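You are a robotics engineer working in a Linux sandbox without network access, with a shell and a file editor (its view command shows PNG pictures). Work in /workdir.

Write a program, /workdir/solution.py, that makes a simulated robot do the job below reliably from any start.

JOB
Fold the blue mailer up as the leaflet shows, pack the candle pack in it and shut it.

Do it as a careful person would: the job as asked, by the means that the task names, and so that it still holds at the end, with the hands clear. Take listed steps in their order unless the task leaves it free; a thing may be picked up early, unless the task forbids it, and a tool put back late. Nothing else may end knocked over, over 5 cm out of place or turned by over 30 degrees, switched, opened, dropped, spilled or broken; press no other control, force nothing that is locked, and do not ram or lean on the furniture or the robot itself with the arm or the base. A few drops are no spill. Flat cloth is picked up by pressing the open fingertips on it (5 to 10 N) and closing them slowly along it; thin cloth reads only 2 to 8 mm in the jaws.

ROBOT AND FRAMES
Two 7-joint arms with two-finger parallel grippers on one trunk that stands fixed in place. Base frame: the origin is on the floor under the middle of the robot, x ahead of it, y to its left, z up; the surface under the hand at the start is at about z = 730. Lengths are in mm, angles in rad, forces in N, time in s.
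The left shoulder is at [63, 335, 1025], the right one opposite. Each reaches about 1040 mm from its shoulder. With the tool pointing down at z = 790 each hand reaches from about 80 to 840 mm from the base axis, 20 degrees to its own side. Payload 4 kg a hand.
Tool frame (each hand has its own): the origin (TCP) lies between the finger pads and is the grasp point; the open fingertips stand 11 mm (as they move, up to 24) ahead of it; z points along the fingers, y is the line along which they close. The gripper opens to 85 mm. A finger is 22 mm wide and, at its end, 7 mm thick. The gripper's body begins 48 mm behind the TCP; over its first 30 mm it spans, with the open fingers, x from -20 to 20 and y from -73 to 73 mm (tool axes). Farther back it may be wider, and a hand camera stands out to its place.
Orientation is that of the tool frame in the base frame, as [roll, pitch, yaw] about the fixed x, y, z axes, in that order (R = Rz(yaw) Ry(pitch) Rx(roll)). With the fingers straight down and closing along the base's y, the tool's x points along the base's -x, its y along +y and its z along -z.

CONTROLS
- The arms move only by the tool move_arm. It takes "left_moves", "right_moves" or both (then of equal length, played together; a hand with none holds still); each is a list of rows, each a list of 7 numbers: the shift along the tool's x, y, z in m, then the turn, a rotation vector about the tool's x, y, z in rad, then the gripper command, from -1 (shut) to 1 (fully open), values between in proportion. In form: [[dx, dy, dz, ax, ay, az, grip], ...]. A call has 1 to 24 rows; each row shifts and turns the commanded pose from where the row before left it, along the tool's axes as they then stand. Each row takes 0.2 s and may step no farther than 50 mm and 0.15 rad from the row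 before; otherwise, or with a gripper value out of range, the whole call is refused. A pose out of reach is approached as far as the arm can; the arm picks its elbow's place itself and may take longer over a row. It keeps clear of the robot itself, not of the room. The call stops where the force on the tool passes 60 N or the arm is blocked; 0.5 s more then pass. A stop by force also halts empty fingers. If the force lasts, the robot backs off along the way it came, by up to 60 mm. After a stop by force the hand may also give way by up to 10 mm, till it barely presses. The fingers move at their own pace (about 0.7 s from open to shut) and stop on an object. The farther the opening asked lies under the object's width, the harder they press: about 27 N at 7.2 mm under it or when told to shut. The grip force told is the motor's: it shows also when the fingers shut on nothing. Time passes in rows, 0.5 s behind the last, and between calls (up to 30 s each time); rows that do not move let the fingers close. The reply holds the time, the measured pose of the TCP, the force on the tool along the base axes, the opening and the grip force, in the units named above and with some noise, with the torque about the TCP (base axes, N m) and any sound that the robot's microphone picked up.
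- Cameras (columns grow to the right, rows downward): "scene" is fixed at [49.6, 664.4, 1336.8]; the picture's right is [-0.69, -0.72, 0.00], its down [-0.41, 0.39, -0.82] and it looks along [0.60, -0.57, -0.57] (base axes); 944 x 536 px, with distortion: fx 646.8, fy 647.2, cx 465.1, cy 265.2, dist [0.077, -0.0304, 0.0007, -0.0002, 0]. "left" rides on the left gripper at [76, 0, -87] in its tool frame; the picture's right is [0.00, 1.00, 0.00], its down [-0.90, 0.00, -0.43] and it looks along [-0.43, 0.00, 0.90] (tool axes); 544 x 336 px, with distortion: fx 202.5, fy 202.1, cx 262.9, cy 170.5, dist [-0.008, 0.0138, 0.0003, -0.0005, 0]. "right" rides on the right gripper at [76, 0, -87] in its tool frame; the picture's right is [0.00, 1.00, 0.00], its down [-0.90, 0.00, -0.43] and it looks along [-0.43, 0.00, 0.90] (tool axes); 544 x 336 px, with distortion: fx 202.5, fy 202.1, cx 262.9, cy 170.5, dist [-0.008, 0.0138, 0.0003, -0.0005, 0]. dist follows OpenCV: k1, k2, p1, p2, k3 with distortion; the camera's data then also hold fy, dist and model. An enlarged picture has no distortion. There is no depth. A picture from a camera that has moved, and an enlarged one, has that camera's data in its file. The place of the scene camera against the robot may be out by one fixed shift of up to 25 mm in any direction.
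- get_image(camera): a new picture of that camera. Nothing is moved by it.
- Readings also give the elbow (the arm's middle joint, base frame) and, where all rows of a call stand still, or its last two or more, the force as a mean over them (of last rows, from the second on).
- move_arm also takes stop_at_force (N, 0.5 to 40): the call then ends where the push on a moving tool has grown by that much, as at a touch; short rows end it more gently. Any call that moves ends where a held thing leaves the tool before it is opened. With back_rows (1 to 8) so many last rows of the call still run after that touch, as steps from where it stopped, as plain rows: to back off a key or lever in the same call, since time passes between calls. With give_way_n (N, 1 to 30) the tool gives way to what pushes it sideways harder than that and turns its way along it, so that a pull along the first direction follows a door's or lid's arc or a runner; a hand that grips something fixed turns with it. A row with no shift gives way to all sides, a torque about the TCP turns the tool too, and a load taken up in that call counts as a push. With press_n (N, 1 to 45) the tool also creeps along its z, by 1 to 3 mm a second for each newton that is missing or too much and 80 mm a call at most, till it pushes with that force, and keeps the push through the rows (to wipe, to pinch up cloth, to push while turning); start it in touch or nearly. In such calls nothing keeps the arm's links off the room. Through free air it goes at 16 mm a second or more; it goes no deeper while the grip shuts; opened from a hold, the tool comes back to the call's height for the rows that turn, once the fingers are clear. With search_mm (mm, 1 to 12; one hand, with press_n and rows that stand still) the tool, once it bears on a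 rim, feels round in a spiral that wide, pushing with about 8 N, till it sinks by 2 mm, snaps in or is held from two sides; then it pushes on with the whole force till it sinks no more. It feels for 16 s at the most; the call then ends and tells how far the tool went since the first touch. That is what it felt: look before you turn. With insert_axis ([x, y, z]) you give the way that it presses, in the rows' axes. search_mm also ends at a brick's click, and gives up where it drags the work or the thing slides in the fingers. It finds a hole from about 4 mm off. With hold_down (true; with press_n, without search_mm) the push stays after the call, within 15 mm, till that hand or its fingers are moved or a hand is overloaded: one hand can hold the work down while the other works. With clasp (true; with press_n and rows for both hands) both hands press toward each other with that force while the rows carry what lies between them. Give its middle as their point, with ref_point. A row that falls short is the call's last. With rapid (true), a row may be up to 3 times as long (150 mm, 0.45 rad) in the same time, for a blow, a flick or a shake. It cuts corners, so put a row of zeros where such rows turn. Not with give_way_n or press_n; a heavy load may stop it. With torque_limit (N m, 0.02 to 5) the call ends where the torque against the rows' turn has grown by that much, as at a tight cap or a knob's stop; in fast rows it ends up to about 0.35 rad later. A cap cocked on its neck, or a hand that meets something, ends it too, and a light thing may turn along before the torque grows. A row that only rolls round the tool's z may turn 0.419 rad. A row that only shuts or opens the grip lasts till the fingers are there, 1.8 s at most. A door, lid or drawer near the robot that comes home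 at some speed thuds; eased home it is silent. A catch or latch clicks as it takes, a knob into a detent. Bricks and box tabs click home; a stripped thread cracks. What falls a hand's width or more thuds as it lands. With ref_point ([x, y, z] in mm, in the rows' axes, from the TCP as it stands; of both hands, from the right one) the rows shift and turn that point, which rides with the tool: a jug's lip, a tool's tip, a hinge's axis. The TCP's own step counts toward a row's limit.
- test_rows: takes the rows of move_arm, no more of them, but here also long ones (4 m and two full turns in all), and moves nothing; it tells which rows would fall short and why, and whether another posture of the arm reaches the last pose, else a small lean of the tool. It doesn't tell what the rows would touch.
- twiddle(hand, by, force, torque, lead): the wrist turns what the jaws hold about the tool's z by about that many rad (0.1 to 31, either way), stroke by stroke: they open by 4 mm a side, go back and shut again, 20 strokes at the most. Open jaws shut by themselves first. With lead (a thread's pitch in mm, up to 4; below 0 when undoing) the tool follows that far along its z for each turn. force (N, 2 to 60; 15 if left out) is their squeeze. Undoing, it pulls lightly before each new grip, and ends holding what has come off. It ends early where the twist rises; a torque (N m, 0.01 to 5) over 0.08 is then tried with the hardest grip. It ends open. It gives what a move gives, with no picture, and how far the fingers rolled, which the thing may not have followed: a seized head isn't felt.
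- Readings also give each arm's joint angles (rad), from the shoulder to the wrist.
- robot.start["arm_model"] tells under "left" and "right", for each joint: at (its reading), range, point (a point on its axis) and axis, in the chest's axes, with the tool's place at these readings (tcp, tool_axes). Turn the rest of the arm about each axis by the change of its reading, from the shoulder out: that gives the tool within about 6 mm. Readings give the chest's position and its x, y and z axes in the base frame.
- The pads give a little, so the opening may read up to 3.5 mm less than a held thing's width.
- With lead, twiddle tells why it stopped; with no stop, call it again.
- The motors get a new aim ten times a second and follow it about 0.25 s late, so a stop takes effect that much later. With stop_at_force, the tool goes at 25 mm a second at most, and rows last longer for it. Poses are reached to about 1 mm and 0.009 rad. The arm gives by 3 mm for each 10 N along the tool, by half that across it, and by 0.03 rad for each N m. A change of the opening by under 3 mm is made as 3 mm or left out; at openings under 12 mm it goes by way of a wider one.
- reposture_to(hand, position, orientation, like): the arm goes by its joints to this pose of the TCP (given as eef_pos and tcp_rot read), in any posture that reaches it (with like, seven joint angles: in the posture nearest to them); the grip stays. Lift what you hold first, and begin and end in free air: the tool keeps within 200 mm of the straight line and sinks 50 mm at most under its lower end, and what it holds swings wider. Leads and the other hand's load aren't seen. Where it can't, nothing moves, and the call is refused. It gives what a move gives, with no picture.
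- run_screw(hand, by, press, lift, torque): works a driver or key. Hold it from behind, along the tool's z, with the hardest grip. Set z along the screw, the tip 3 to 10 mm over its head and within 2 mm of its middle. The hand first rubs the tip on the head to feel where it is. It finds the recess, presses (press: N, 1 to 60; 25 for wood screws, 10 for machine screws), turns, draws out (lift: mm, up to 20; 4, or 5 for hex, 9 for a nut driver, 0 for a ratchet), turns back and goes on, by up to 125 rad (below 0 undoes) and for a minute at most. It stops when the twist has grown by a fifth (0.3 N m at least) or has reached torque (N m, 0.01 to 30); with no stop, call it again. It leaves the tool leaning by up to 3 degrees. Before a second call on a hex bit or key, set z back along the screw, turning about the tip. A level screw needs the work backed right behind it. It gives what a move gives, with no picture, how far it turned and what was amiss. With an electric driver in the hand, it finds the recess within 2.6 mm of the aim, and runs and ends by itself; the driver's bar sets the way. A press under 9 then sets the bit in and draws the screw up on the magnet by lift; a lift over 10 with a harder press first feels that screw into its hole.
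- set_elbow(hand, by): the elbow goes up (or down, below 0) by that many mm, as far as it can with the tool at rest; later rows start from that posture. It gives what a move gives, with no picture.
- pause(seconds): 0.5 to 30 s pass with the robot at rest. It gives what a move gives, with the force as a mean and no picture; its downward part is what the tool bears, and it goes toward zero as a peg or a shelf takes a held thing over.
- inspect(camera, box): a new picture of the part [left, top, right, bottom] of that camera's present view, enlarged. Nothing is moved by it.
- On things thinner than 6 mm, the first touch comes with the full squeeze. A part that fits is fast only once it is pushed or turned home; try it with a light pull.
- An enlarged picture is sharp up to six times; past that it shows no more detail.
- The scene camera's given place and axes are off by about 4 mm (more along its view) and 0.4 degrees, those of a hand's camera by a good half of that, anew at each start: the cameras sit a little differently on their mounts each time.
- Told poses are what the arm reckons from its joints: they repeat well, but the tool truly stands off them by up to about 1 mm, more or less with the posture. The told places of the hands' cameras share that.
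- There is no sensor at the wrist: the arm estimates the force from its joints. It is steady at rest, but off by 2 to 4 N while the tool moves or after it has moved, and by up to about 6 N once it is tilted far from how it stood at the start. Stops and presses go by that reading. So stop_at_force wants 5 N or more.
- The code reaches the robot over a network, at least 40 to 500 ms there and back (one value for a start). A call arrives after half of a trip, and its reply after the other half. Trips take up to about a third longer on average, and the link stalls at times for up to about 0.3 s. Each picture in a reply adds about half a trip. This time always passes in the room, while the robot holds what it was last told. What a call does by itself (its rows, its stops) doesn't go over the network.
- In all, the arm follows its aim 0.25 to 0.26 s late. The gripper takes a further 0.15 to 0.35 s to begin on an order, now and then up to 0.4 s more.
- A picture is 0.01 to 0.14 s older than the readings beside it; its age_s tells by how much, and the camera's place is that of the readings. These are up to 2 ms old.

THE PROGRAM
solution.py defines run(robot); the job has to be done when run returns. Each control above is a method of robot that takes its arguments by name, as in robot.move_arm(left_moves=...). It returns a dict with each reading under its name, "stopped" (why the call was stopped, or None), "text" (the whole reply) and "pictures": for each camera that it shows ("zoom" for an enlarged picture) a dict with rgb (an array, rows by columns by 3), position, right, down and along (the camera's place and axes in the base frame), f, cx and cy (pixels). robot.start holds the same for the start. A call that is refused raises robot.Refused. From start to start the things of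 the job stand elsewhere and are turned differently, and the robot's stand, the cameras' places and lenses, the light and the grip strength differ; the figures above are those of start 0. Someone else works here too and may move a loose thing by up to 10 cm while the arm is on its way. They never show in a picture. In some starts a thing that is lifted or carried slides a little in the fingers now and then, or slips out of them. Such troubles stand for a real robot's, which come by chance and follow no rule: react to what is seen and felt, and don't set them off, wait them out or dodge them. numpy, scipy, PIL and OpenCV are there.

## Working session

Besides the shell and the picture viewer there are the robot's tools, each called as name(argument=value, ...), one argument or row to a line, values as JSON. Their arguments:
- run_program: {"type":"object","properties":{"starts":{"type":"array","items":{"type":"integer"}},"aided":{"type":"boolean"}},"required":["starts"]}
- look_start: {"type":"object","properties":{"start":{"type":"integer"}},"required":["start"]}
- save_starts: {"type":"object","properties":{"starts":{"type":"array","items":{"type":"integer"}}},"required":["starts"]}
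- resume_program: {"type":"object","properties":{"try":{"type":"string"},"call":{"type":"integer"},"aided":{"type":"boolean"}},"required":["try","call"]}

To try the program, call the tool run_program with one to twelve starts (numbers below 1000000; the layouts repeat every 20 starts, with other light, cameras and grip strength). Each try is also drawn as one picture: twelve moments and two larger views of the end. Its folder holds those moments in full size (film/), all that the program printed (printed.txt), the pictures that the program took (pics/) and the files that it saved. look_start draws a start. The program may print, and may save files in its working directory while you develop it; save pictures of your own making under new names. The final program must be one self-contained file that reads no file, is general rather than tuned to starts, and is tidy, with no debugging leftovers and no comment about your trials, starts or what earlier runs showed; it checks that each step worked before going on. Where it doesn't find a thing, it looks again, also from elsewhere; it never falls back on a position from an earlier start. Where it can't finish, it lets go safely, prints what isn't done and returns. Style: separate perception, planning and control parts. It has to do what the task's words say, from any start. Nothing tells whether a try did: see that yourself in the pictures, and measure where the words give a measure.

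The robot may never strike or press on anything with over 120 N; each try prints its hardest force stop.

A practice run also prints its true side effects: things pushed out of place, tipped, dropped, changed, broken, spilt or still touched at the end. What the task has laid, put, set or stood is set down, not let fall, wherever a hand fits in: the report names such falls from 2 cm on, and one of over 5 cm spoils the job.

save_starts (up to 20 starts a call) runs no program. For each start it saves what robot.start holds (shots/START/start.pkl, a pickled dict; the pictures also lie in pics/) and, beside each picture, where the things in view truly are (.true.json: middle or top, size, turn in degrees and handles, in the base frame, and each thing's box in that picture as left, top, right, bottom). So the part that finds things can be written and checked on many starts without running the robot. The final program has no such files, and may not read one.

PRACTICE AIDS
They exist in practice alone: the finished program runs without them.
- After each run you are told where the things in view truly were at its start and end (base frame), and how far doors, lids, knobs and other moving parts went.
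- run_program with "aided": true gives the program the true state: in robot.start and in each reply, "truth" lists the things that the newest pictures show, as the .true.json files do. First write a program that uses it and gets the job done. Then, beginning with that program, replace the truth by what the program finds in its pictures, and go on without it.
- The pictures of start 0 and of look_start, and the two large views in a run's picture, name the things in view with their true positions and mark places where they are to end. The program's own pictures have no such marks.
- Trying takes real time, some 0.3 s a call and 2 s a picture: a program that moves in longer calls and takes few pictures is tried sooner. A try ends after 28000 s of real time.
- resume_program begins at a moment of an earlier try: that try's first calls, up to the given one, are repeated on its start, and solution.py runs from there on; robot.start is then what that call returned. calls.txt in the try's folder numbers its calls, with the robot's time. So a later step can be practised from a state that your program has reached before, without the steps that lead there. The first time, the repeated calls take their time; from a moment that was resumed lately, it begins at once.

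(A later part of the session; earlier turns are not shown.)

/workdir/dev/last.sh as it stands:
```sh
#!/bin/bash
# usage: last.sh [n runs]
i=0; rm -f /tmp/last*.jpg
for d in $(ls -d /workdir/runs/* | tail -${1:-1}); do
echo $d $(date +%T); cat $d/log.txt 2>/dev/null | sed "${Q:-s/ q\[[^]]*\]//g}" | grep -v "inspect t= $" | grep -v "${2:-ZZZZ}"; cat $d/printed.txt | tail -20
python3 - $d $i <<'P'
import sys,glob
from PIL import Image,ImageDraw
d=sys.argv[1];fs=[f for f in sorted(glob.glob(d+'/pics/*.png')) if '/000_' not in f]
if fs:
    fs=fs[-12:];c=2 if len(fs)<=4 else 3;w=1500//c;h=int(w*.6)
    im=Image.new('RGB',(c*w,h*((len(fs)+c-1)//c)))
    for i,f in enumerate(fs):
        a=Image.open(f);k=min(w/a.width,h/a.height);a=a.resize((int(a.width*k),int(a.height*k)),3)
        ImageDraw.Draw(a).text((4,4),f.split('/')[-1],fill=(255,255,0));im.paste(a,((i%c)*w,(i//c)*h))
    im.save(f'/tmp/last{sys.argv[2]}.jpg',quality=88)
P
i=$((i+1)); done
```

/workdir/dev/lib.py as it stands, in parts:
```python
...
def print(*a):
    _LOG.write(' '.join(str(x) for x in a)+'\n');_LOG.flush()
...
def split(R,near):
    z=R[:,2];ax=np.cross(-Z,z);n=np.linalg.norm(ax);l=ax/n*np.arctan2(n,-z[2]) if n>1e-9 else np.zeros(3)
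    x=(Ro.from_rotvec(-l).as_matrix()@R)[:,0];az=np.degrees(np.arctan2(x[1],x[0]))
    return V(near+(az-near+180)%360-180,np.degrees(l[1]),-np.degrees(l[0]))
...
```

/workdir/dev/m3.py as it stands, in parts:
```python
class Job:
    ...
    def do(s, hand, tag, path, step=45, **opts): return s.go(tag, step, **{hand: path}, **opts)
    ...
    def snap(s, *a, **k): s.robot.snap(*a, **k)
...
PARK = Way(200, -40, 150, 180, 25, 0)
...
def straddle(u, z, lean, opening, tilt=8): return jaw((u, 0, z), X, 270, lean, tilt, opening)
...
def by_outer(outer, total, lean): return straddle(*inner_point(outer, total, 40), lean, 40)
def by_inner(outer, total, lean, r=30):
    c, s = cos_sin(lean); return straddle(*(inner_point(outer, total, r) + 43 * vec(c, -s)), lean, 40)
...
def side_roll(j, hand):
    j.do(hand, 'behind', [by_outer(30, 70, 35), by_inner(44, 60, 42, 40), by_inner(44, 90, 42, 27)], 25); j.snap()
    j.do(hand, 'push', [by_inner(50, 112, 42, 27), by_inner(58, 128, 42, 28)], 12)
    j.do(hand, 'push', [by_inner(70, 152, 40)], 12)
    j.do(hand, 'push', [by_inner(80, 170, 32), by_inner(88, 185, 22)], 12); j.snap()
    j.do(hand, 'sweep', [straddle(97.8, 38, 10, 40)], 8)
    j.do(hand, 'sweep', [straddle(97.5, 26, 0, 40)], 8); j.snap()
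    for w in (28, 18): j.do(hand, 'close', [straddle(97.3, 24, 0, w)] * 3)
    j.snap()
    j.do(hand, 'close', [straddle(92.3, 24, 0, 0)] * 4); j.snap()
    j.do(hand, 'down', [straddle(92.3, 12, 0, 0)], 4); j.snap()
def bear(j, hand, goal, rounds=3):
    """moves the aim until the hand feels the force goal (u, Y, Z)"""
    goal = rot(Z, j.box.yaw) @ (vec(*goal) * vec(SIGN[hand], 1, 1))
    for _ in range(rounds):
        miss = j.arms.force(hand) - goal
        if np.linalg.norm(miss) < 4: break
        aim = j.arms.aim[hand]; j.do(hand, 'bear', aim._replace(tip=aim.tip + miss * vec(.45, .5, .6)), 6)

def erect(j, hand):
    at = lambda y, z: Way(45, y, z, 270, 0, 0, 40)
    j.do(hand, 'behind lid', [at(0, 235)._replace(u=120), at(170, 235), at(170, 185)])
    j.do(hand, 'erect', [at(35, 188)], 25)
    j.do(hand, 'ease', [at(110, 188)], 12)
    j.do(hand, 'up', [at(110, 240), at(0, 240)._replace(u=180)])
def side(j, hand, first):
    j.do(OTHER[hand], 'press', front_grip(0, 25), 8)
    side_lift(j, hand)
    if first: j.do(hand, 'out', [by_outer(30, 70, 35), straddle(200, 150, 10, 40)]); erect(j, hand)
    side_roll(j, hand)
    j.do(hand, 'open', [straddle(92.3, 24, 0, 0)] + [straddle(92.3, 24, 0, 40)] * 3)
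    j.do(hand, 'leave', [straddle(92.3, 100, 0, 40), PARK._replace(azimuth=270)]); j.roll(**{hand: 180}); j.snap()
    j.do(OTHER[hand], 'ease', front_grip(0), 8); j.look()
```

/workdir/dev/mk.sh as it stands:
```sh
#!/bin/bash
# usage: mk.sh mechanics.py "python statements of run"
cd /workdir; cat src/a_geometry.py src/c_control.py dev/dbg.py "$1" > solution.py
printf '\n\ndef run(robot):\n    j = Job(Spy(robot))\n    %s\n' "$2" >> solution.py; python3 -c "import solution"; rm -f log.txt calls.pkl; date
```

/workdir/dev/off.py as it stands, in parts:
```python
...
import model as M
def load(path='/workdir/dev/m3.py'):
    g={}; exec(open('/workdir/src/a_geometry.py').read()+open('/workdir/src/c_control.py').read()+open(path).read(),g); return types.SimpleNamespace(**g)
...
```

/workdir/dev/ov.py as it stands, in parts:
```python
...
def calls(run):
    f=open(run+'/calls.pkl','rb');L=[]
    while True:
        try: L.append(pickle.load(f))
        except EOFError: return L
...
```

```bash
cd /workdir && dev/last.sh 1
```

```text
/workdir/runs/030_start4 07:57:42
   frame [478.3 100.1 -65.9] 
[1] posture t=8.0 L(150,60,170) F(2,-2,-0) w85.0 
[2] posture t=11.8 R(150,0,170) F(1,-2,-0) w85.0 
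[3] over t=13.7 L(112,80,52) F(2,-1,0) w85.0 R(30,26,41) F(1,-2,-0) 
[4] hold t=15.0 R(29,27,8) F(3,-7,22) -> bm=(0,2,1|-0,0)
   frame [479.9 101.5 -65.9] (array([-0.6,  2. ]), np.float64(-0.0))
[5] edge t=16.7 L(102,80,2) F(6,-1,6) w85.0 
[6] lift t=20.4 L(108,80,3) F(4,0,-0) w85.0 -> lbe=12
[7] lift2 t=23.5 L(54,79,39) F(3,1,2) w85.0 -> bm=(0,0,1|-0,0) lbe=87
   frame [480.1 101.6 -66. ] (array([0. , 0.2]), np.float64(-0.0))
[8] erect t=25.4 L(52,79,22) F(3,-1,1) w85.0 -> lbe=89
[9] pinch t=27.3 L(93,80,22) F(0,-0,-2) w3.3 -> lbe=90
[10] unhold t=29.3 R(199,-40,150) F(1,-1,-1) -> bm=(1,1,2|-0,0)
[11] half t=32.5 L(105,60,30) F(-0,0,1) w3.3 -> bm=(0,0,2|-0,0) bw=47 fw=1 lbe=52
[12] carry t=34.0 L(58,101,30) F(3,-1,1) w3.3 -> bm=(14,3,2|-24,0) lbe=53
[13] over t=39.1 L(112,43,23) F(1,-1,1) w3.3 -> bm=(0,1,2|1,1) bw=135 lbe=-17
[14] over t=40.8 L(110,41,25) F(1,3,4) w4.8 -> bm=(1,-1,4|0,2) bw=144 fw=2 lbe=-26 rbe=-13
[15] pause t=71.6 L(110,40,23) F(-1,1,4) w3.6 R(187,35,150) F(1,-1,-1) -> bm=(1,-2,7|0,3) bw=148 fw=1 lbe=-30 lfe=2 low=3 rbe=-28
[16] back t=75.0 L(112,52,26) F(0,-2,-3) w3.3 -> bm=(-1,-3,7|-3,2) bw=92 lbe=13 lfe=1 liw=1 low=1 lwt=1 rbe=-14
[17] open t=76.6 L(113,52,25) F(-0,-2,-2) w30.0 -> bm=(-2,-4,1|-3,0) bw=88 lbe=6
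[18] away t=78.7 L(200,-40,150) F(1,-0,0) 
   frame [485.9  91.6 -92.6] (array([-1.6, -4.1]), np.float64(-2.6))
[20] roll t=80.7 R(187,48,150) F(1,-0,-0) 
[21] over t=83.0 L(48,-80,71) F(1,-1,0) w84.9 R(15,19,16) F(1,-1,-0) -> bm=(0,0,1|1,0) bw=85
[22] hold t=84.4 R(16,17,4) F(7,-3,29) 
[23] bear t=85.5 R(16,17,4) F(4,1,38) 
[24] bear t=86.3 R(16,17,5) F(4,3,41) 
[25] bear t=87.3 R(16,17,5) F(1,5,42) 
   frame [486.4  91.8 -92.4] (array([-0.2,  0.5]), np.float64(0.1))
[26] edge t=89.2 L(47,-68,1) F(-1,-10,8) w85.0 
[27] lift t=93.0 L(48,-74,3) F(-0,-1,3) w84.9 -> bm=(0,0,1|-1,0) fw=11
[28] lift2 t=96.1 L(47,-21,42) F(-2,-5,1) w85.0 -> fw=82
   frame [486.4  91.9 -92.5] (array([-0.,  0.]), np.float64(-0.1))
[29] narrow t=97.6 L(51,-50,47) F(2,-4,2) w30.3 
[30] fold t=99.7 L(52,-6,30) F(2,-9,18) w32.1 -> fw=144 lfe=-17 low=0 rfe=-17
[31] pause t=115.5 L(52,-4,26) F(1,-3,10) w30.3 R(16,16,5) F(1,4,42) -> fw=152 lfe=-49 rbe=-13 rfe=-49
[32] relax t=117.8 L(52,-52,47) F(-0,1,1) w30.0 -> fw=91 lfe=-26 rfe=-26
[33] place t=119.5 L(59,-57,38) F(-1,1,0) w30.0 
[34] pinch t=121.4 L(59,-57,38) F(-1,1,1) w2.7 -> fw=90
   frame [486.3  91.7 -92.7] (array([ 0.1, -0.1]), np.float64(-0.1))
[35] unhold t=123.8 R(199,-41,150) F(1,-0,-0) -> bm=(0,0,2|-0,0) liw=0
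[36] roll t=125.6 R(200,-40,150) F(2,0,-2) -> bw=84
[38] back ear to t=128.1 R(115,92,19) F(2,-0,1) -> bm=(0,1,2|-0,0)
[39] fold t=132.1 R(62,33,26) F(1,1,-1) -> bm=(0,1,2|1,0) bw=82 rbe=149
[40] relax t=134.6 R(158,-6,88) F(1,1,-2) -> bm=(0,0,2|-0,0) bw=81 rbe=77
[41] front ear to t=136.4 R(115,-91,23) F(1,1,0) 
[42] fold t=139.6 R(65,-26,24) F(2,0,-0) -> rfe=151
[43] relax t=142.1 R(142,-28,100) F(-0,0,-1) -> bm=(0,1,2|-0,0) bw=80 rfe=77
[45] take t=145.8 R(57,-56,39) F(1,1,-1) w2.7 -> bm=(0,0,2|-0,0)
[46] give t=148.7 L(200,-40,149) F(-1,-3,0) 
   frame [486.   91.6 -92.8] (array([ 0.2, -0.3]), np.float64(-0.1))
[47] back ear to t=151.8 L(116,92,20) F(4,-1,-0) 
[48] fold t=156.3 L(62,32,26) F(-0,-3,0) -> bm=(1,0,2|-0,0) bw=83 lbe=150
[49] relax t=159.1 L(158,-5,87) F(-0,1,-2) -> bm=(0,0,2|-0,0) bw=81 lbe=76
[50] front ear to t=161.3 L(115,-91,23) F(1,-1,-1) 
[51] fold t=164.6 L(66,-27,23) F(2,-1,-0) -> lfe=150
[52] relax t=167.2 L(142,-28,100) F(1,-1,-1) -> lfe=77
[54] press t=168.7 R(57,-55,39) F(4,-2,15) w3.3 -> bm=(0,0,1|-0,0)
[55] to t=170.8 L(214,-0,131) F(-1,0,2) w40.5 
[56] roll t=173.0 L(214,-1,131) F(1,-0,0) w40.5 
[57] tip t=175.5 L(208,-0,56) F(0,-0,-2) w40.5 R(61,-56,45) F(0,0,-0) w2.7 -> bm=(2,-1,10|-0,4) fw=89 row=3
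[59] under t=177.2 L(186,-1,25) F(5,2,0) w40.8 -> bm=(3,-1,9|-0,4) low=1
[60] lower t=178.3 R(57,-56,39) F(6,-2,14) w3.3 -> bm=(0,-1,2|-0,0) bw=80 fw=91 liw=4 low=8 lwt=5 row=1
[61] raise t=179.7 L(170,-1,57) F(2,1,-3) w40.8 -> bm=(0,0,1|-0,0) fw=89 lfe=78 liw=13 low=18 lwt=14
[62] raise t=182.4 L(76,-1,105) F(2,-1,1) w40.5 -> bm=(-1,1,1|-0,0) fw=90 lbe=88 lfe=89 liw=6 low=86 lwt=7
[63] crease t=184.3 L(39,-1,87) F(1,0,2) w40.5 -> bw=79 lbe=92 lfe=90 liw=14 low=90 lwt=42
[64] crease t=186.2 L(37,-1,47) F(-1,0,4) w40.5 -> bw=81 lbe=89 lfe=89 liw=38 low=86 lwt=78
[66] relax t=189.6 L(129,-1,92) F(-0,-1,-1) w40.5 -> bm=(-1,1,2|-0,0) lbe=78 lfe=86 liw=17 low=47 lwt=40
[67] out t=191.3 L(179,-0,155) F(1,-1,-2) w40.5 -> liw=15 lwt=36
[68] behind lid t=194.1 L(43,169,185) F(0,-2,-1) w40.5 -> bm=(-2,1,2|-0,0) lbe=77
[69] erect t=196.1 L(44,34,188) F(0,-0,0) w40.5 -> bm=(-2,1,4|-0,3) bw=92 fw=92 lfe=88 lid=9 row=0
[70] ease t=198.2 L(43,108,187) F(1,-2,1) w40.5 -> bm=(-2,1,2|-0,0) bw=88 fw=90 lbe=84 lfe=86 lid=2
[71] up t=200.9 L(179,0,240) F(1,-2,0) w40.5 
[72] behind t=203.6 L(159,1,58) F(2,-1,-0) w40.5 -> bm=(-2,1,1|-0,0) bw=87 lbe=79 lfe=84 liw=14 low=31 lwt=32
[73] inspect t= -> low=32
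[74] push t=206.2 L(129,-0,63) F(1,1,-2) w40.5 -> bw=85 lbe=80 lfe=85 liw=15 low=39 lwt=39
[75] push t=208.1 L(116,1,67) F(13,-3,12) w42.9 -> bm=(-1,1,1|-0,0) bw=84 lbe=81 lfe=86 liw=-3 low=49 lwt=62
[76] push t=209.7 L(97,2,64) F(14,-4,23) w44.7 -> bw=82 lbe=84 lfe=88 lid=1 liw=-25 low=62 lwt=90
[77] inspect t= -> liw=-26 low=63
[78] sweep t=211.4 L(86,2,57) F(12,-6,31) w46.5 -> lbe=86 liw=-63 low=72 lwt=131
[79] sweep t=213.5 L(97,3,48) F(5,-3,6) w42.0 stopped in row 3 (left hand): the held thing left the tool; the commanded pose is now the measured one -> bm=(-1,2,2|-0,0) bw=87 lbe=84 lfe=87 liw=-32 low=54 lwt=133
   NOT OK
[80] inspect t= -> bw=86 lbe=85 low=56 lwt=130
[81] close t=215.2 L(98,7,40) F(25,-1,31) w41.7 -> bm=(7,3,2|-1,0) bw=89 lfe=86 liw=-51 low=43 lwt=159
[82] close t=216.5 L(101,7,36) F(24,1,24) w40.8 -> lbe=84 lfe=85 liw=-47 low=37
[84] close t=218.8 L(104,7,33) F(23,4,18) w39.3 -> bw=90 lfe=84 liw=-44 low=31 lwt=160
[86] down t=221.0 L(108,7,27) F(28,0,32) w38.7 -> bm=(8,3,2|-1,1) lbe=83 lfe=83 liw=-43 low=23 lwt=163
[88] open t=223.0 L(89,7,38) F(28,-0,28) w46.8 -> bm=(14,3,2|-2,0) bw=87 fw=91 lbe=93 lfe=91 liw=-48 low=40 lwt=159
[89] leave t=225.0 L(195,-40,148) F(-0,-0,-3) -> bm=(-2,2,2|-0,0) bw=86 fw=90 lfe=86 lid=0 liw=-29 lwt=96
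[90] roll t=227.1 L(196,-40,147) F(1,-2,-0) 
[92] ease t=228.6 R(55,-53,46) F(1,-1,-2) w2.7 -> bm=(-2,2,6|-0,4) bw=85 fw=85 lfe=82
   frame [488.3  92.8 -93.1] (array([-1.3,  2.3]), np.float64(-0.3))
[93] take t=236.2 L(54,-54,42) F(3,4,11) w33.3 -> bm=(2,-5,7|1,3) fw=92 lbe=101 lfe=88 liw=29 low=58 lwt=85
[94] give t=239.1 R(199,-39,157) F(-0,0,-1) -> bm=(-1,-6,2|2,0) lbe=100 liw=26 lwt=88 rbe=76
   frame [482.6  94.  -90.7] (array([-0.9, -5.8]), np.float64(2.4))
[95] press t=240.6 L(53,-50,40) F(3,-2,4) w33.9 stopped in row 2 (left hand): the held thing left the tool; the commanded pose is now the measured one -> bm=(0,-4,1|1,0) lbe=99 liw=23 lwt=90
   NOT OK
[96] to t=242.1 R(214,2,138) F(1,2,-1) w39.6 -> liw=22 lwt=91
[97] roll t=244.1 R(214,1,138) F(0,1,-0) w39.6 -> bm=(0,-3,1|1,0)
[98] tip t=245.8 L(59,-54,42) F(2,1,1) w33.9 R(209,1,90) F(1,0,0) w39.6 stopped in row 3 (left hand): the held thing left the tool; the commanded pose is now the measured one -> bm=(0,-4,1|1,0) bw=86 lbe=90 liw=13 low=54 lwt=99
   NOT OK
[100] under t=248.0 R(185,1,26) F(2,-0,-1) w39.6 -> lbe=89 liw=12 lwt=100
[101] lower t=249.1 L(57,-55,40) F(0,-1,19) w33.6 -> lbe=92 liw=32 low=56 lwt=83
[102] raise t=250.4 R(171,1,57) F(1,0,-1) w39.6 -> low=57
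[103] raise t=253.4 R(76,-0,105) F(1,2,-2) w39.6 -> lbe=96 liw=33 lwt=82
[104] crease t=255.3 R(40,0,86) F(1,2,1) w39.6 -> lbe=97
[105] crease t=257.2 R(38,0,46) F(-0,2,-0) w39.6 -> lbe=98
[107] relax t=260.6 R(130,1,92) F(-1,1,-1) w39.9 -> lbe=99
[108] behind t=262.2 R(159,-0,58) F(1,0,-0) w39.6 
[110] push t=264.1 R(129,0,64) F(2,0,-0) w39.6 -> liw=34
[111] push t=265.2 R(108,1,62) F(1,-0,-0) w39.6 -> lbe=100
[112] push t=266.8 R(88,-0,55) F(2,-0,-1) w39.6 -> low=58
[114] sweep t=268.5 R(78,0,46) F(3,-1,3) w39.9 -> bw=87 rbe=82
[115] sweep t=269.8 R(78,1,28) F(0,2,-1) w39.9 -> rbe=86 rfe=71
[117] close t=271.4 R(83,1,26) F(-0,2,-1) w27.9 -> rbe=87 rfe=68
[118] close t=272.7 R(88,1,25) F(0,2,-1) w18.0 
[120] close t=274.5 R(92,0,25) F(-1,0,-1) w2.7 -> lwt=81 rbe=90
[122] down t=276.2 R(90,-1,23) F(2,-5,14) w3.3 -> bm=(-1,-4,1|1,0) bw=90 lbe=97 rbe=92
[123] inspect t= -> bw=91 lbe=96 lwt=82
[124] open t=278.2 R(72,0,26) F(1,1,-3) w39.9 -> bm=(-2,-2,1|2,0) lbe=94 liw=35 lwt=80 rbe=90
[125] leave t=280.2 R(200,-40,151) F(-0,1,-0) -> liw=36
[126] roll t=282.0 R(199,-39,150) F(1,1,-0) 
[128] ease t=283.5 L(59,-56,41) F(2,-3,2) w33.6 -> bm=(-2,-3,1|2,0) bw=90 lbe=88 liw=17 low=57 lwt=95
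   frame [479.7  96.4 -88.8] (array([-2.4, -2.8]), np.float64(1.9))
```

```bash
cd /workdir && ls runs/030_start4/pics | head -40; cat > /tmp/sheet.py <<'E'
import sys
from PIL import Image,ImageDraw
fs=sys.argv[2:];c=2 if len(fs)<=4 else 3;w=1500//c;h=int(w*.6)
im=Image.new('RGB',(c*w,h*((len(fs)+c-1)//c)))
for i,f in enumerate(fs):
    a=Image.open(f);k=min(w/a.width,h/a.height);a=a.resize((int(a.width*k),int(a.height*k)),3)
    ImageDraw.Draw(a).text((4,4),f.split('/')[-1],fill=(255,255,0));im.paste(a,((i%c)*w,(i//c)*h))
im.save(sys.argv[1],quality=88)
E
cp /tmp/sheet.py dev/sheet.py; python3 dev/sheet.py /tmp/s.jpg $(ls runs/030_start4/pics/*.png | grep -v 000_ | sed -n 4,12p)
```

```text
000_left.json
000_left.png
000_right.json
000_right.png
000_scene.json
000_scene.png
027_zoom.json
027_zoom.png
050_zoom.json
050_zoom.png
059_zoom.json
059_zoom.png
070_zoom.json
070_zoom.png
076_zoom.json
076_zoom.png
084_zoom.json
084_zoom.png
094_zoom.json
094_zoom.png
098_zoom.json
098_zoom.png
102_zoom.json
102_zoom.png
105_zoom.json
105_zoom.png
107_zoom.json
107_zoom.png
109_zoom.json
109_zoom.png
114_zoom.json
114_zoom.png
123_zoom.json
123_zoom.png
131_zoom.json
131_zoom.png
134_zoom.json
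134_zoom.png
139_zoom.json
139_zoom.png
```

View /tmp/s.jpg

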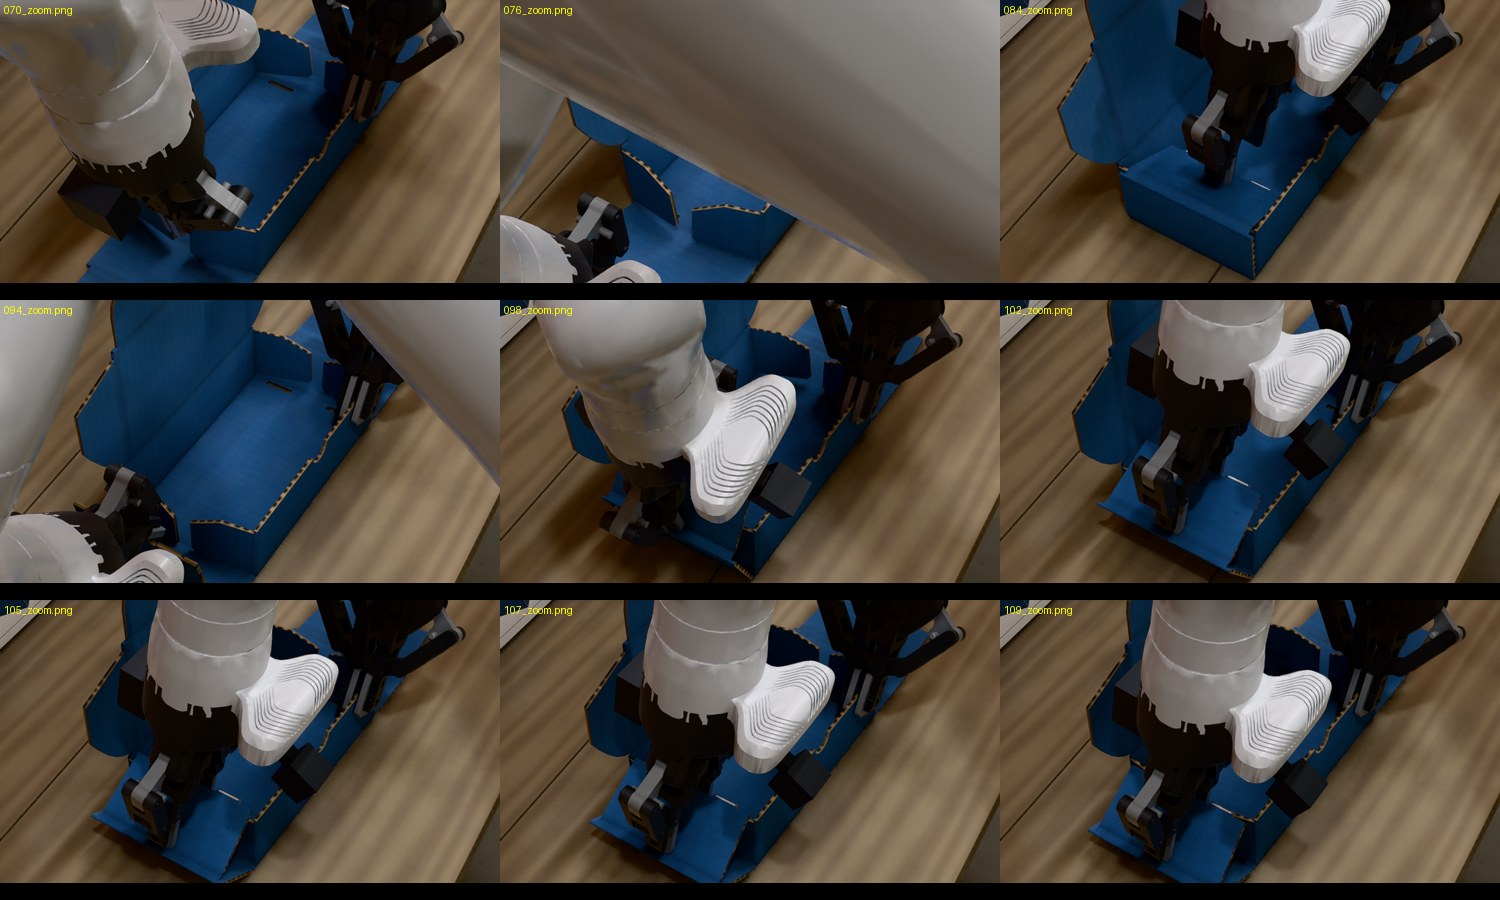

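```bash
cd /workdir && grep -n "" runs/030_start4/calls.txt | sed -n 66,76p | cut -c1-150; python3 - <<'E'
import re
s=open('/workdir/dev/m3.py').read()
s=s.replace("j.do(hand, 'behind', [by_outer(30, 70, 35), by_inner(44, 60, 42, 40), by_inner(44, 90, 42, 27)], 25); j.snap()","j.do(hand, 'behind', [by_inner(44, 60, 42, 40)]); j.do(hand, 'behind', [by_inner(44, 90, 42, 27)], 20)")
s=s.replace("    if first: j.do(hand, 'out', [by_outer(30, 70, 35), straddle(200, 150, 10, 40)]); erect(j, hand)\n","    j.do(hand, 'out', [by_outer(38, 88, 30)._replace(z=125), straddle(200, 125, 30, 40)])\n    if first: erect(j, hand)\n")
open('/workdir/dev/m3.py','w').write(s)
E
dev/mk.sh dev/m3.py "j.arms.aim['right'] = j.box.pose('right', front_grip(0, 25)); side_roll(j, 'left')"
```

```text
66:66 189.6 s move_arm
67:67 191.3 s move_arm
68:68 194.1 s move_arm
69:69 196.1 s move_arm
70:70 198.2 s move_arm
71:71 200.9 s move_arm
72:72 203.6 s move_arm
73:73 203.8 s inspect
74:74 206.2 s move_arm
75:75 208.1 s move_arm
76:76 209.7 s move_arm
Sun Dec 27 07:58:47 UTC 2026
```

resume_program(
  try="runs/030_start4",
  call=71,
  aided=true,
)

```text
start 4: the program ran to its end; ended at 220 s after 17 calls; force stops 0; side effects: cb box front is still touched; cb box left side is still touched; cb box left inner is still touched; picture: runs/031_start4/film.png
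truly, at the start (base frame, mm): blue mailer middle [478.0, 100.0, 731.0], turned -66.0 degrees; candle pack middle [644.0, -190.0, 748.0], turned -6.0 degrees; blue mailer inside top [482.0, 102.0, 733.0], turned -66.0 degrees; cooker leg middle [510.0, -315.0, 798.0], turned -90.0 degrees; cooker leg middle [555.0, -315.0, 798.0], turned -90.0 degrees; cooker leg middle [600.0, -315.0, 798.0], turned -90.0 degrees; cooker leg middle [645.0, -315.0, 798.0], turned -90.0 degrees; blue mailer right inner wall middle [554.0, -68.0, 731.0], turned to 0.0 degrees (shut 90.0, open 0.0); blue mailer right wall top middle [541.0, -41.0, 731.0], turned to 0.0 degrees (shut 90.0, open 0.0); blue mailer right front ear middle [451.0, -41.0, 731.0], turned to -0.0 degrees (shut 90.0, open 0.0); blue mailer right outer wall middle [529.0, -13.0, 731.0], turned to -0.0 degrees (shut 90.0, open 0.0); blue mailer left back ear middle [506.0, 241.0, 731.0], turned to 0.0 degrees (shut 90.0, open 0.0); wick knob middle [427.0, -355.0, 739.0], turned 90.0 degrees; blue mailer left outer wall middle [428.0, 213.0, 731.0], turned to -0.0 degrees (shut 90.0, open 0.0); blue mailer back wall middle [555.0, 134.0, 731.0], turned to -0.0 degrees (shut 90.0, open 0.0); blue mailer left wall top middle [416.0, 241.0, 731.0], turned to 0.0 degrees (shut 90.0, open 0.0)
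truly, at the end (base frame, mm): blue mailer middle [488.0, 94.0, 731.0], turned -93.0 degrees; candle pack middle [644.0, -190.0, 748.0], turned -6.0 degrees; blue mailer inside top [492.0, 94.0, 733.0], turned -93.0 degrees; blue mailer left wall top middle [493.0, 188.0, 786.0], turned to 93.2 degrees (shut 90.0, open 0.0); blue mailer left inner wall middle [492.0, 175.0, 761.0], turned to 68.5 degrees (shut 90.0, open 0.0); blue mailer left outer wall middle [493.0, 191.0, 759.0], turned to 88.9 degrees (shut 90.0, open 0.0); blue mailer left front ear middle [461.0, 189.0, 758.0], turned to 89.4 degrees (shut 90.0, open 0.0); blue mailer left back ear middle [526.0, 185.0, 759.0], turned to 89.4 degrees (shut 90.0, open 0.0); blue mailer right front ear middle [450.0, -2.0, 758.0], turned to 76.9 degrees (shut 90.0, open 0.0); blue mailer front wall middle [431.0, 97.0, 759.0], turned to 89.9 degrees (shut 90.0, open 0.0); blue mailer left lid wing middle [556.0, 195.0, 842.0], turned to 0.0 degrees (shut 90.0, open 0.0); blue mailer right outer wall middle [481.0, -29.0, 732.0], turned to 0.4 degrees (shut 90.0, open 0.0); blue mailer right back ear middle [517.0, -5.0, 759.0], turned to 76.6 degrees (shut 90.0, open 0.0); blue mailer back wall middle [546.0, 91.0, 759.0], turned to 86.1 degrees (shut 90.0, open 0.0); blue mailer right wall top middle [480.0, -60.0, 732.0], turned to 0.4 degrees (shut 90.0, open 0.0); blue mailer lid middle [550.0, 91.0, 841.0], turned to 1.3 degrees (shut 90.0, open 0.0)
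truly, parts that move: blue mailer right inner wall turns from 90 (shut) to 0 (open) degrees: 0 at the start, 0 to 0.2 on the way, 0.2 at the end; blue mailer right wall top turns from 90 (shut) to 0 (open) degrees: 0 at the start, 0 to 0.4 on the way, 0.4 at the end; blue mailer right front ear turns from 90 (shut) to 0 (open) degrees: -0 at the start, -48.8 to 150.7 on the way, 76.9 at the end; blue mailer right outer wall turns from 90 (shut) to 0 (open) degrees: -0 at the start, -0 to 2.9 on the way, 0.4 at the end; blue mailer left back ear turns from 90 (shut) to 0 (open) degrees: 0 at the start, -30.5 to 149.5 on the way, 89.4 at the end; blue mailer left outer wall turns from 90 (shut) to 0 (open) degrees: -0 at the start, -0 to 90.5 on the way, 88.9 at the end; blue mailer back wall turns from 90 (shut) to 0 (open) degrees: -0 at the start, -0 to 148.1 on the way, 86.1 at the end; blue mailer left wall top turns from 90 (shut) to 0 (open) degrees: 0 at the start, 0 to 98.6 on the way, 93.2 at the end
```

```bash
cd /workdir && dev/last.sh 1
```

```text
/workdir/runs/031_start4 08:12:16
   frame [486.7  93.8 -92.7] 
[1] behind t=203.5 L(178,-2,64) F(1,0,1) w40.5 -> liw=15 low=43 lwt=36
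[2] behind t=204.8 L(159,-1,57) F(1,-1,-1) w40.5 
[3] push t=206.3 L(129,-1,63) F(3,-2,-0) w40.5 -> bm=(0,0,1|-0,0) bw=87 lbe=85 lfe=87 liw=17 low=60 lwt=44
[4] push t=207.5 L(108,-1,62) F(3,-0,-1) w40.5 -> bm=(0,0,2|-0,0) bw=86 lbe=87 lfe=88 liw=19 low=73 lwt=52
[5] push t=209.0 L(89,-1,55) F(2,-3,1) w40.5 -> bm=(0,0,1|-0,0) lbe=89 lfe=89 lid=1 liw=24 low=88 lwt=65
[6] get_image t= 
[7] inspect t= -> low=87
[8] sweep t=211.0 L(78,-1,44) F(1,-0,2) w40.5 -> lbe=90 lfe=90 liw=30 low=90 lwt=82
[9] sweep t=212.3 L(77,-1,28) F(2,-0,3) w40.8 -> liw=33 lwt=98
[11] close t=214.8 L(83,-1,25) F(-0,-1,-2) w30.0 -> bm=(0,1,2|-0,0) liw=48 lwt=99
[12] close t=216.1 L(88,-0,26) F(-3,-2,-1) w21.3 -> liw=60 lwt=98
[14] close t=217.9 L(89,-0,26) F(-5,-2,2) w19.5 -> lbe=89 lfe=89 liw=68 low=89 lwt=94
[16] down t=219.6 L(89,-0,26) F(-2,-8,29) w19.5 -> bm=(0,1,1|-0,0) lwt=93
```

```bash
cd /workdir && ls runs/031_start4 runs/031_start4/pics && cat runs/031_start4/log.txt | sed 's/ q\[[^]]*\]//g' | tail -12; python3 - <<'E'
import pickle
f=open('/workdir/runs/031_start4/calls.pkl','rb')
L=[]
while True:
    try: L.append(pickle.load(f))
    except EOFError: break
for n,kw,r in L[-8:]:
    if n=='move_arm': print(r['text'][:900].replace('\n',' | ')); print()
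E
```

```text
runs/031_start4:
calls.pkl
calls.txt
film
film.png
log.txt
pics
printed.txt
solution.py

runs/031_start4/pics:
099_scene.json
099_scene.png
100_zoom.json
100_zoom.png
103_zoom.json
103_zoom.png
106_zoom.json
106_zoom.png
108_zoom.json
108_zoom.png
110_zoom.json
110_zoom.png
[6] get_image t= 
[7] inspect t= -> low=87
[8] sweep t=211.0 L(78,-1,44) F(1,-0,2) w40.5 -> lbe=90 lfe=90 liw=30 low=90 lwt=82
[9] sweep t=212.3 L(77,-1,28) F(2,-0,3) w40.8 -> liw=33 lwt=98
[10] inspect t= 
[11] close t=214.8 L(83,-1,25) F(-0,-1,-2) w30.0 -> bm=(0,1,2|-0,0) liw=48 lwt=99
[12] close t=216.1 L(88,-0,26) F(-3,-2,-1) w21.3 -> liw=60 lwt=98
[13] inspect t= 
[14] close t=217.9 L(89,-0,26) F(-5,-2,2) w19.5 -> lbe=89 lfe=89 liw=68 low=89 lwt=94
[15] inspect t= 
[16] down t=219.6 L(89,-0,26) F(-2,-8,29) w19.5 -> bm=(0,1,1|-0,0) lwt=93
[17] inspect t= 
time: 214.8 | left_eef_pos: [486.9, 177.0, 778.9] | left_tcp_rot: [-3.135, 0.138, 3.096] | left_ft_force: [-1.1, -0.4, -1.5] | left_mean force: [-2.07, -1.39, -0.73] | left_torque: [0.19, -0.31, 0.1] | left_opening: 30.0 | left_gripper_force: 3.5 | left_joint angles: [0.719, 0.698, 0.506, 1.979, 2.487, -0.478, 0.288] | left_elbow: [269.0, 155.0, 1344.8] | right_eef_pos: [428.3, 28.0, 789.3] | right_tcp_rot: [3.136, -0.499, 1.52] | right_ft_force: [-1.2, -3.5, 12.2] | right_mean force: [-1.13, -3.72, 11.6] | right_torque: [0.22, -0.04, 0.0] | right_opening: 2.7 | right_gripper_force: 23.3 | right_joint angles: [0.157, 0.805, -0.546, 1.951, -0.178, 0.185, 1.187] | right_elbow: [358.0, -289.1, 1319.0] | left joints allow a turn about the tool's z of: [3.316, -3.84] | chest position: [-0.2, -0.1, 1024.9] | chest axes: [[1.0, 0.0, 0.0002], [0.0, 1.0, 0.0], [-0.0002, 0.0, 1.0]]

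time: 216.1 | left_eef_pos: [487.3, 181.5, 780.2] | left_tcp_rot: [-3.14, 0.134, 3.095] | left_ft_force: [-2.3, -2.4, -1.2] | left_mean force: [-1.26, -1.21, -0.7] | left_torque: [0.09, -0.27, 0.07] | left_opening: 21.3 | left_gripper_force: 7.1 | left_joint angles: [0.714, 0.696, 0.513, 1.977, 2.494, -0.487, 0.291] | left_elbow: [269.9, 155.9, 1346.0] | right_eef_pos: [428.5, 28.1, 789.3] | right_tcp_rot: [3.136, -0.499, 1.519] | right_ft_force: [-1.3, -3.6, 12.0] | right_mean force: [-1.09, -3.35, 11.56] | right_torque: [0.34, -0.01, -0.06] | right_opening: 3.3 | right_gripper_force: 23.7 | right_joint angles: [0.159, 0.805, -0.546, 1.95, -0.178, 0.185, 1.185] | right_elbow: [358.0, -289.1, 1319.0] | left joints allow a turn about the tool's z of: [3.142, -3.84] | chest position: [-0.2, -0.1, 1024.9] | chest axes: [[1.0, 0.0, 0.0002], [0.0, 1.0, 0.0001], [-0.0002, -0.0001, 1.0]]

time: 217.9 | left_eef_pos: [487.5, 183.5, 780.4] | left_tcp_rot: [-3.126, 0.135, 3.098] | left_ft_force: [-2.0, -4.9, 2.4] | left_mean force: [-2.03, -4.62, 1.92] | left_torque: [-0.18, -0.08, 0.08] | left_opening: 19.5 | left_gripper_force: 22.4 | left_joint angles: [0.689, 0.689, 0.496, 1.983, 2.482, -0.482, 0.312] | left_elbow: [271.8, 163.0, 1347.0] | right_eef_pos: [428.6, 28.6, 789.3] | right_tcp_rot: [3.135, -0.499, 1.52] | right_ft_force: [-1.1, -2.1, 11.4] | right_mean force: [-1.08, -2.21, 11.32] | right_torque: [0.21, -0.06, -0.05] | right_opening: 3.3 | right_gripper_force: 23.1 | right_joint angles: [0.159, 0.805, -0.546, 1.95, -0.178, 0.185, 1.185] | right_elbow: [358.0, -289.1, 1319.0] | left joints allow a turn about the tool's z of: [3.142, -3.84] | chest position: [-0.2, -0.2, 1024.9] | chest axes: [[1.0, 0.0, 0.0002], [0.0, 1.0, 0.0001], [-0.0002, -0.0001, 1.0]]

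time: 219.6 | left_eef_pos: [487.6, 183.6, 780.3] | left_tcp_rot: [-3.124, 0.135, 3.098] | left_ft_force: [-7.8, -2.1, 28.8] | left_torque: [-0.1, 0.28, 0.08] | left_opening: 19.5 | left_gripper_force: 21.6 | left_joint angles: [0.686, 0.691, 0.496, 1.983, 2.48, -0.482, 0.316] | left_elbow: [273.0, 162.9, 1347.0] | right_eef_pos: [428.6, 28.7, 789.2] | right_tcp_rot: [3.135, -0.499, 1.52] | right_ft_force: [-0.3, -1.8, 10.5] | right_torque: [0.53, -0.07, -0.02] | right_opening: 3.3 | right_gripper_force: 23.3 | right_joint angles: [0.159, 0.806, -0.545, 1.948, -0.178, 0.185, 1.185] | right_elbow: [359.0, -287.9, 1318.2] | left joints allow a turn about the tool's z of: [3.142, -3.84] | chest position: [-0.6, -0.1, 1024.8] | chest axes: [[1.0, 0.0, 0.0007], [0.0, 1.0, 0.0002], [-0.0007, -0.0002, 1.0]]
```

View /tmp/last0.jpg

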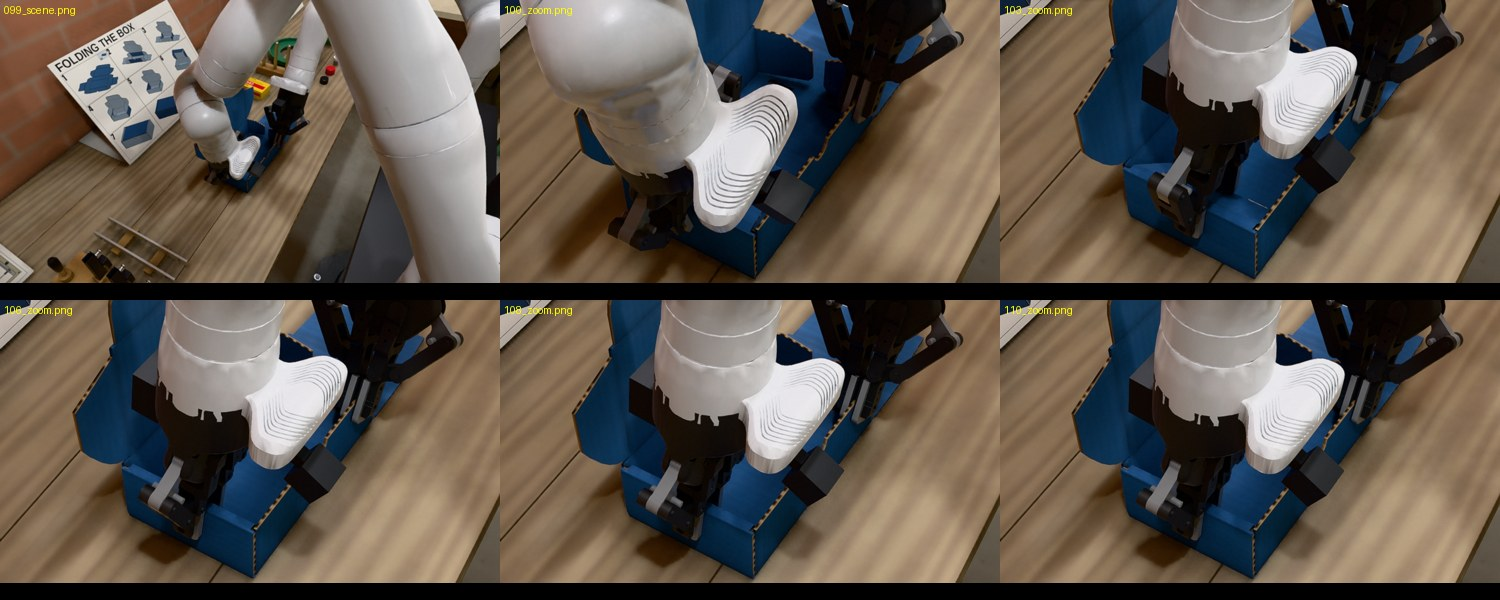

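```bash
cd /workdir
python3 - <<'E'
s=open('/workdir/dev/m3.py').read()
a=s.index("    j.do(hand, 'push', [by_inner(80, 170, 32)"); b=s.index("def bear(")
s=s[:a]+"""    j.do(hand, 'push', [by_inner(80, 170, 32), by_inner(88, 185, 22)], 12)
    j.do(hand, 'sweep', [straddle(97.8, 38, 10, 40), straddle(97.8, 24, 0, 40), straddle(97.8, 8, 0, 40)], 8)
    for w in (32, 26, 20): j.do(hand, 'close', [straddle(97.3, 8, 0, w)] * 3)
    j.do(hand, 'close', [straddle(92.3, 8, 0, 0)] * 4); j.snap()
    j.do(hand, 'up', [straddle(92.3, 13, 0, 0)], 2)
    j.do(hand, 'up', [straddle(92.3, 18, 0, 0)], 2)
    j.do(hand, 'down', [straddle(92.3, 4, 0, 0)], 4); j.snap()
    j.do(hand, 'open', [straddle(92.3, 8, 0, 0)] + [straddle(112, 8, 0, 40)] * 3)
    j.do(hand, 'leave', [straddle(112, 100, 0, 40), PARK._replace(azimuth=270)]); j.snap((-85, 0, 20), 90)
"""+s[b:]
open('/workdir/dev/m3.py','w').write(s)
E
dev/mk.sh dev/m3.py "j.arms.aim['right'] = j.box.pose('right', front_grip(0, 25)); side_roll(j, 'left')"
```

```text
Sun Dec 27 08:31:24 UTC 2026
```

resume_program(
  try="runs/030_start4",
  call=71,
  aided=true,
)

```text
start 4: the program ran to its end; ended at 228 s after 19 calls; force stops 0; side effects: cb box front is still touched; picture: runs/032_start4/film.png
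truly, at the start (base frame, mm): blue mailer middle [478.0, 100.0, 731.0], turned -66.0 degrees; candle pack middle [644.0, -190.0, 748.0], turned -6.0 degrees; blue mailer inside top [482.0, 102.0, 733.0], turned -66.0 degrees; cooker leg middle [510.0, -315.0, 798.0], turned -90.0 degrees; cooker leg middle [555.0, -315.0, 798.0], turned -90.0 degrees; cooker leg middle [600.0, -315.0, 798.0], turned -90.0 degrees; cooker leg middle [645.0, -315.0, 798.0], turned -90.0 degrees; blue mailer right inner wall middle [554.0, -68.0, 731.0], turned to 0.0 degrees (shut 90.0, open 0.0); blue mailer right wall top middle [541.0, -41.0, 731.0], turned to 0.0 degrees (shut 90.0, open 0.0); blue mailer right front ear middle [451.0, -41.0, 731.0], turned to -0.0 degrees (shut 90.0, open 0.0); blue mailer right outer wall middle [529.0, -13.0, 731.0], turned to -0.0 degrees (shut 90.0, open 0.0); blue mailer left back ear middle [506.0, 241.0, 731.0], turned to 0.0 degrees (shut 90.0, open 0.0); wick knob middle [427.0, -355.0, 739.0], turned 90.0 degrees; blue mailer left outer wall middle [428.0, 213.0, 731.0], turned to -0.0 degrees (shut 90.0, open 0.0); blue mailer back wall middle [555.0, 134.0, 731.0], turned to -0.0 degrees (shut 90.0, open 0.0); blue mailer left wall top middle [416.0, 241.0, 731.0], turned to 0.0 degrees (shut 90.0, open 0.0)
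truly, at the end (base frame, mm): blue mailer middle [488.0, 94.0, 732.0], turned -93.0 degrees; candle pack middle [644.0, -190.0, 748.0], turned -6.0 degrees; blue mailer inside top [492.0, 94.0, 733.0], turned -93.0 degrees; blue mailer right front ear middle [450.0, -2.0, 758.0], turned to 76.8 degrees (shut 90.0, open 0.0); blue mailer front wall middle [431.0, 97.0, 759.0], turned to 89.6 degrees (shut 90.0, open 0.0); blue mailer right outer wall middle [481.0, -29.0, 732.0], turned to 0.9 degrees (shut 90.0, open 0.0); blue mailer right back ear middle [517.0, -6.0, 759.0], turned to 76.6 degrees (shut 90.0, open 0.0); blue mailer right wall top middle [480.0, -60.0, 732.0], turned to 0.4 degrees (shut 90.0, open 0.0); blue mailer right lid wing middle [545.0, -14.0, 842.0], turned to -0.0 degrees (shut 90.0, open 0.0); blue mailer back wall middle [546.0, 91.0, 760.0], turned to 85.9 degrees (shut 90.0, open 0.0); blue mailer right inner wall middle [478.0, -90.0, 733.0], turned to 0.2 degrees (shut 90.0, open 0.0); blue mailer lid middle [551.0, 90.0, 842.0], turned to 1.1 degrees (shut 90.0, open 0.0); blue mailer left lid wing middle [556.0, 195.0, 843.0], turned to 0.0 degrees (shut 90.0, open 0.0); blue mailer left front ear middle [461.0, 188.0, 759.0], turned to 89.5 degrees (shut 90.0, open 0.0); blue mailer left wall top middle [492.0, 186.0, 788.0], turned to 75.8 degrees (shut 90.0, open 0.0); blue mailer left inner wall middle [492.0, 183.0, 762.0], turned to 103.2 degrees (shut 90.0, open 0.0)
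truly, parts that move: blue mailer right inner wall turns from 90 (shut) to 0 (open) degrees: 0 at the start, 0 to 0.2 on the way, 0.2 at the end; blue mailer right wall top turns from 90 (shut) to 0 (open) degrees: 0 at the start, 0 to 0.4 on the way, 0.4 at the end; blue mailer right front ear turns from 90 (shut) to 0 (open) degrees: -0 at the start, -0 to 76.9 on the way, 76.8 at the end; blue mailer right outer wall turns from 90 (shut) to 0 (open) degrees: -0 at the start, -0 to 1 on the way, 0.9 at the end; blue mailer left back ear turns from 90 (shut) to 0 (open) degrees: 0 at the start, 0 to 89.6 on the way, 89.5 at the end; blue mailer left outer wall turns from 90 (shut) to 0 (open) degrees: -0 at the start, -0 to 90 on the way, 89.7 at the end; blue mailer back wall turns from 90 (shut) to 0 (open) degrees: -0 at the start, -0 to 88 on the way, 85.9 at the end; blue mailer left wall top turns from 90 (shut) to 0 (open) degrees: 0 at the start, 0 to 98.7 on the way, 75.8 at the end
```

```bash
cd /workdir && dev/last.sh 1
```

```text
/workdir/runs/032_start4 08:35:04
   frame [486.7  93.8 -92.7] 
[1] behind t=203.5 L(179,-1,64) F(1,-0,-1) w40.5 -> liw=15 low=43 lwt=36
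[2] behind t=205.4 L(159,-0,58) F(2,-2,-2) w40.5 
[3] push t=207.0 L(130,-0,64) F(3,-1,-1) w40.5 -> bm=(0,0,1|-0,0) bw=87 lbe=85 lfe=87 liw=17 low=59 lwt=45
[4] push t=208.1 L(109,-1,62) F(3,-1,0) w40.5 -> bm=(0,0,2|-0,0) bw=86 lbe=87 lfe=88 liw=20 low=71 lwt=52
[5] push t=209.6 L(90,-1,56) F(3,-1,-1) w40.5 -> bm=(0,0,1|-0,0) lbe=89 lfe=89 lid=1 liw=24 low=86 lwt=65
[6] sweep t=211.9 L(78,-1,11) F(2,-1,4) w40.8 -> lbe=90 lfe=90 liw=45 low=90 lwt=99
[7] close t=213.3 L(82,-0,10) F(0,-1,1) w32.7 -> liw=55 lwt=98
[8] close t=214.8 L(86,0,11) F(2,-2,1) w23.7 -> bm=(0,0,2|-0,0) lbe=89 lfe=89 liw=75 low=89 lwt=88
[9] close t=216.5 L(87,-1,11) F(1,0,-1) w22.8 stopped in row 3 (left hand): the held thing left the tool; the commanded pose is now the measured one -> bm=(0,1,2|-0,0) liw=77
   NOT OK
[10] close t=218.5 L(92,0,11) F(1,-3,5) w9.6 -> bm=(1,1,2|-0,0) lbe=90 lfe=90 liw=109 low=90 lwt=71
[11] get_image t= 
[13] up t=220.4 L(93,-0,13) F(3,1,-2) w9.6 -> bm=(1,1,3|-0,0)
[14] up t=221.7 L(94,-0,17) F(2,-1,-7) w9.6 -> bm=(0,1,5|-0,1)
[15] down t=223.2 L(92,1,11) F(4,-4,14) w9.3 -> bm=(1,1,1|-0,0) liw=108 lwt=72 row=1
[17] open t=225.7 L(92,0,10) F(1,-1,0) w40.5 -> bm=(0,1,2|-0,0) liw=104 lwt=75
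[18] leave t=228.0 L(199,-40,151) F(1,-1,0) -> liw=103 lwt=76
```

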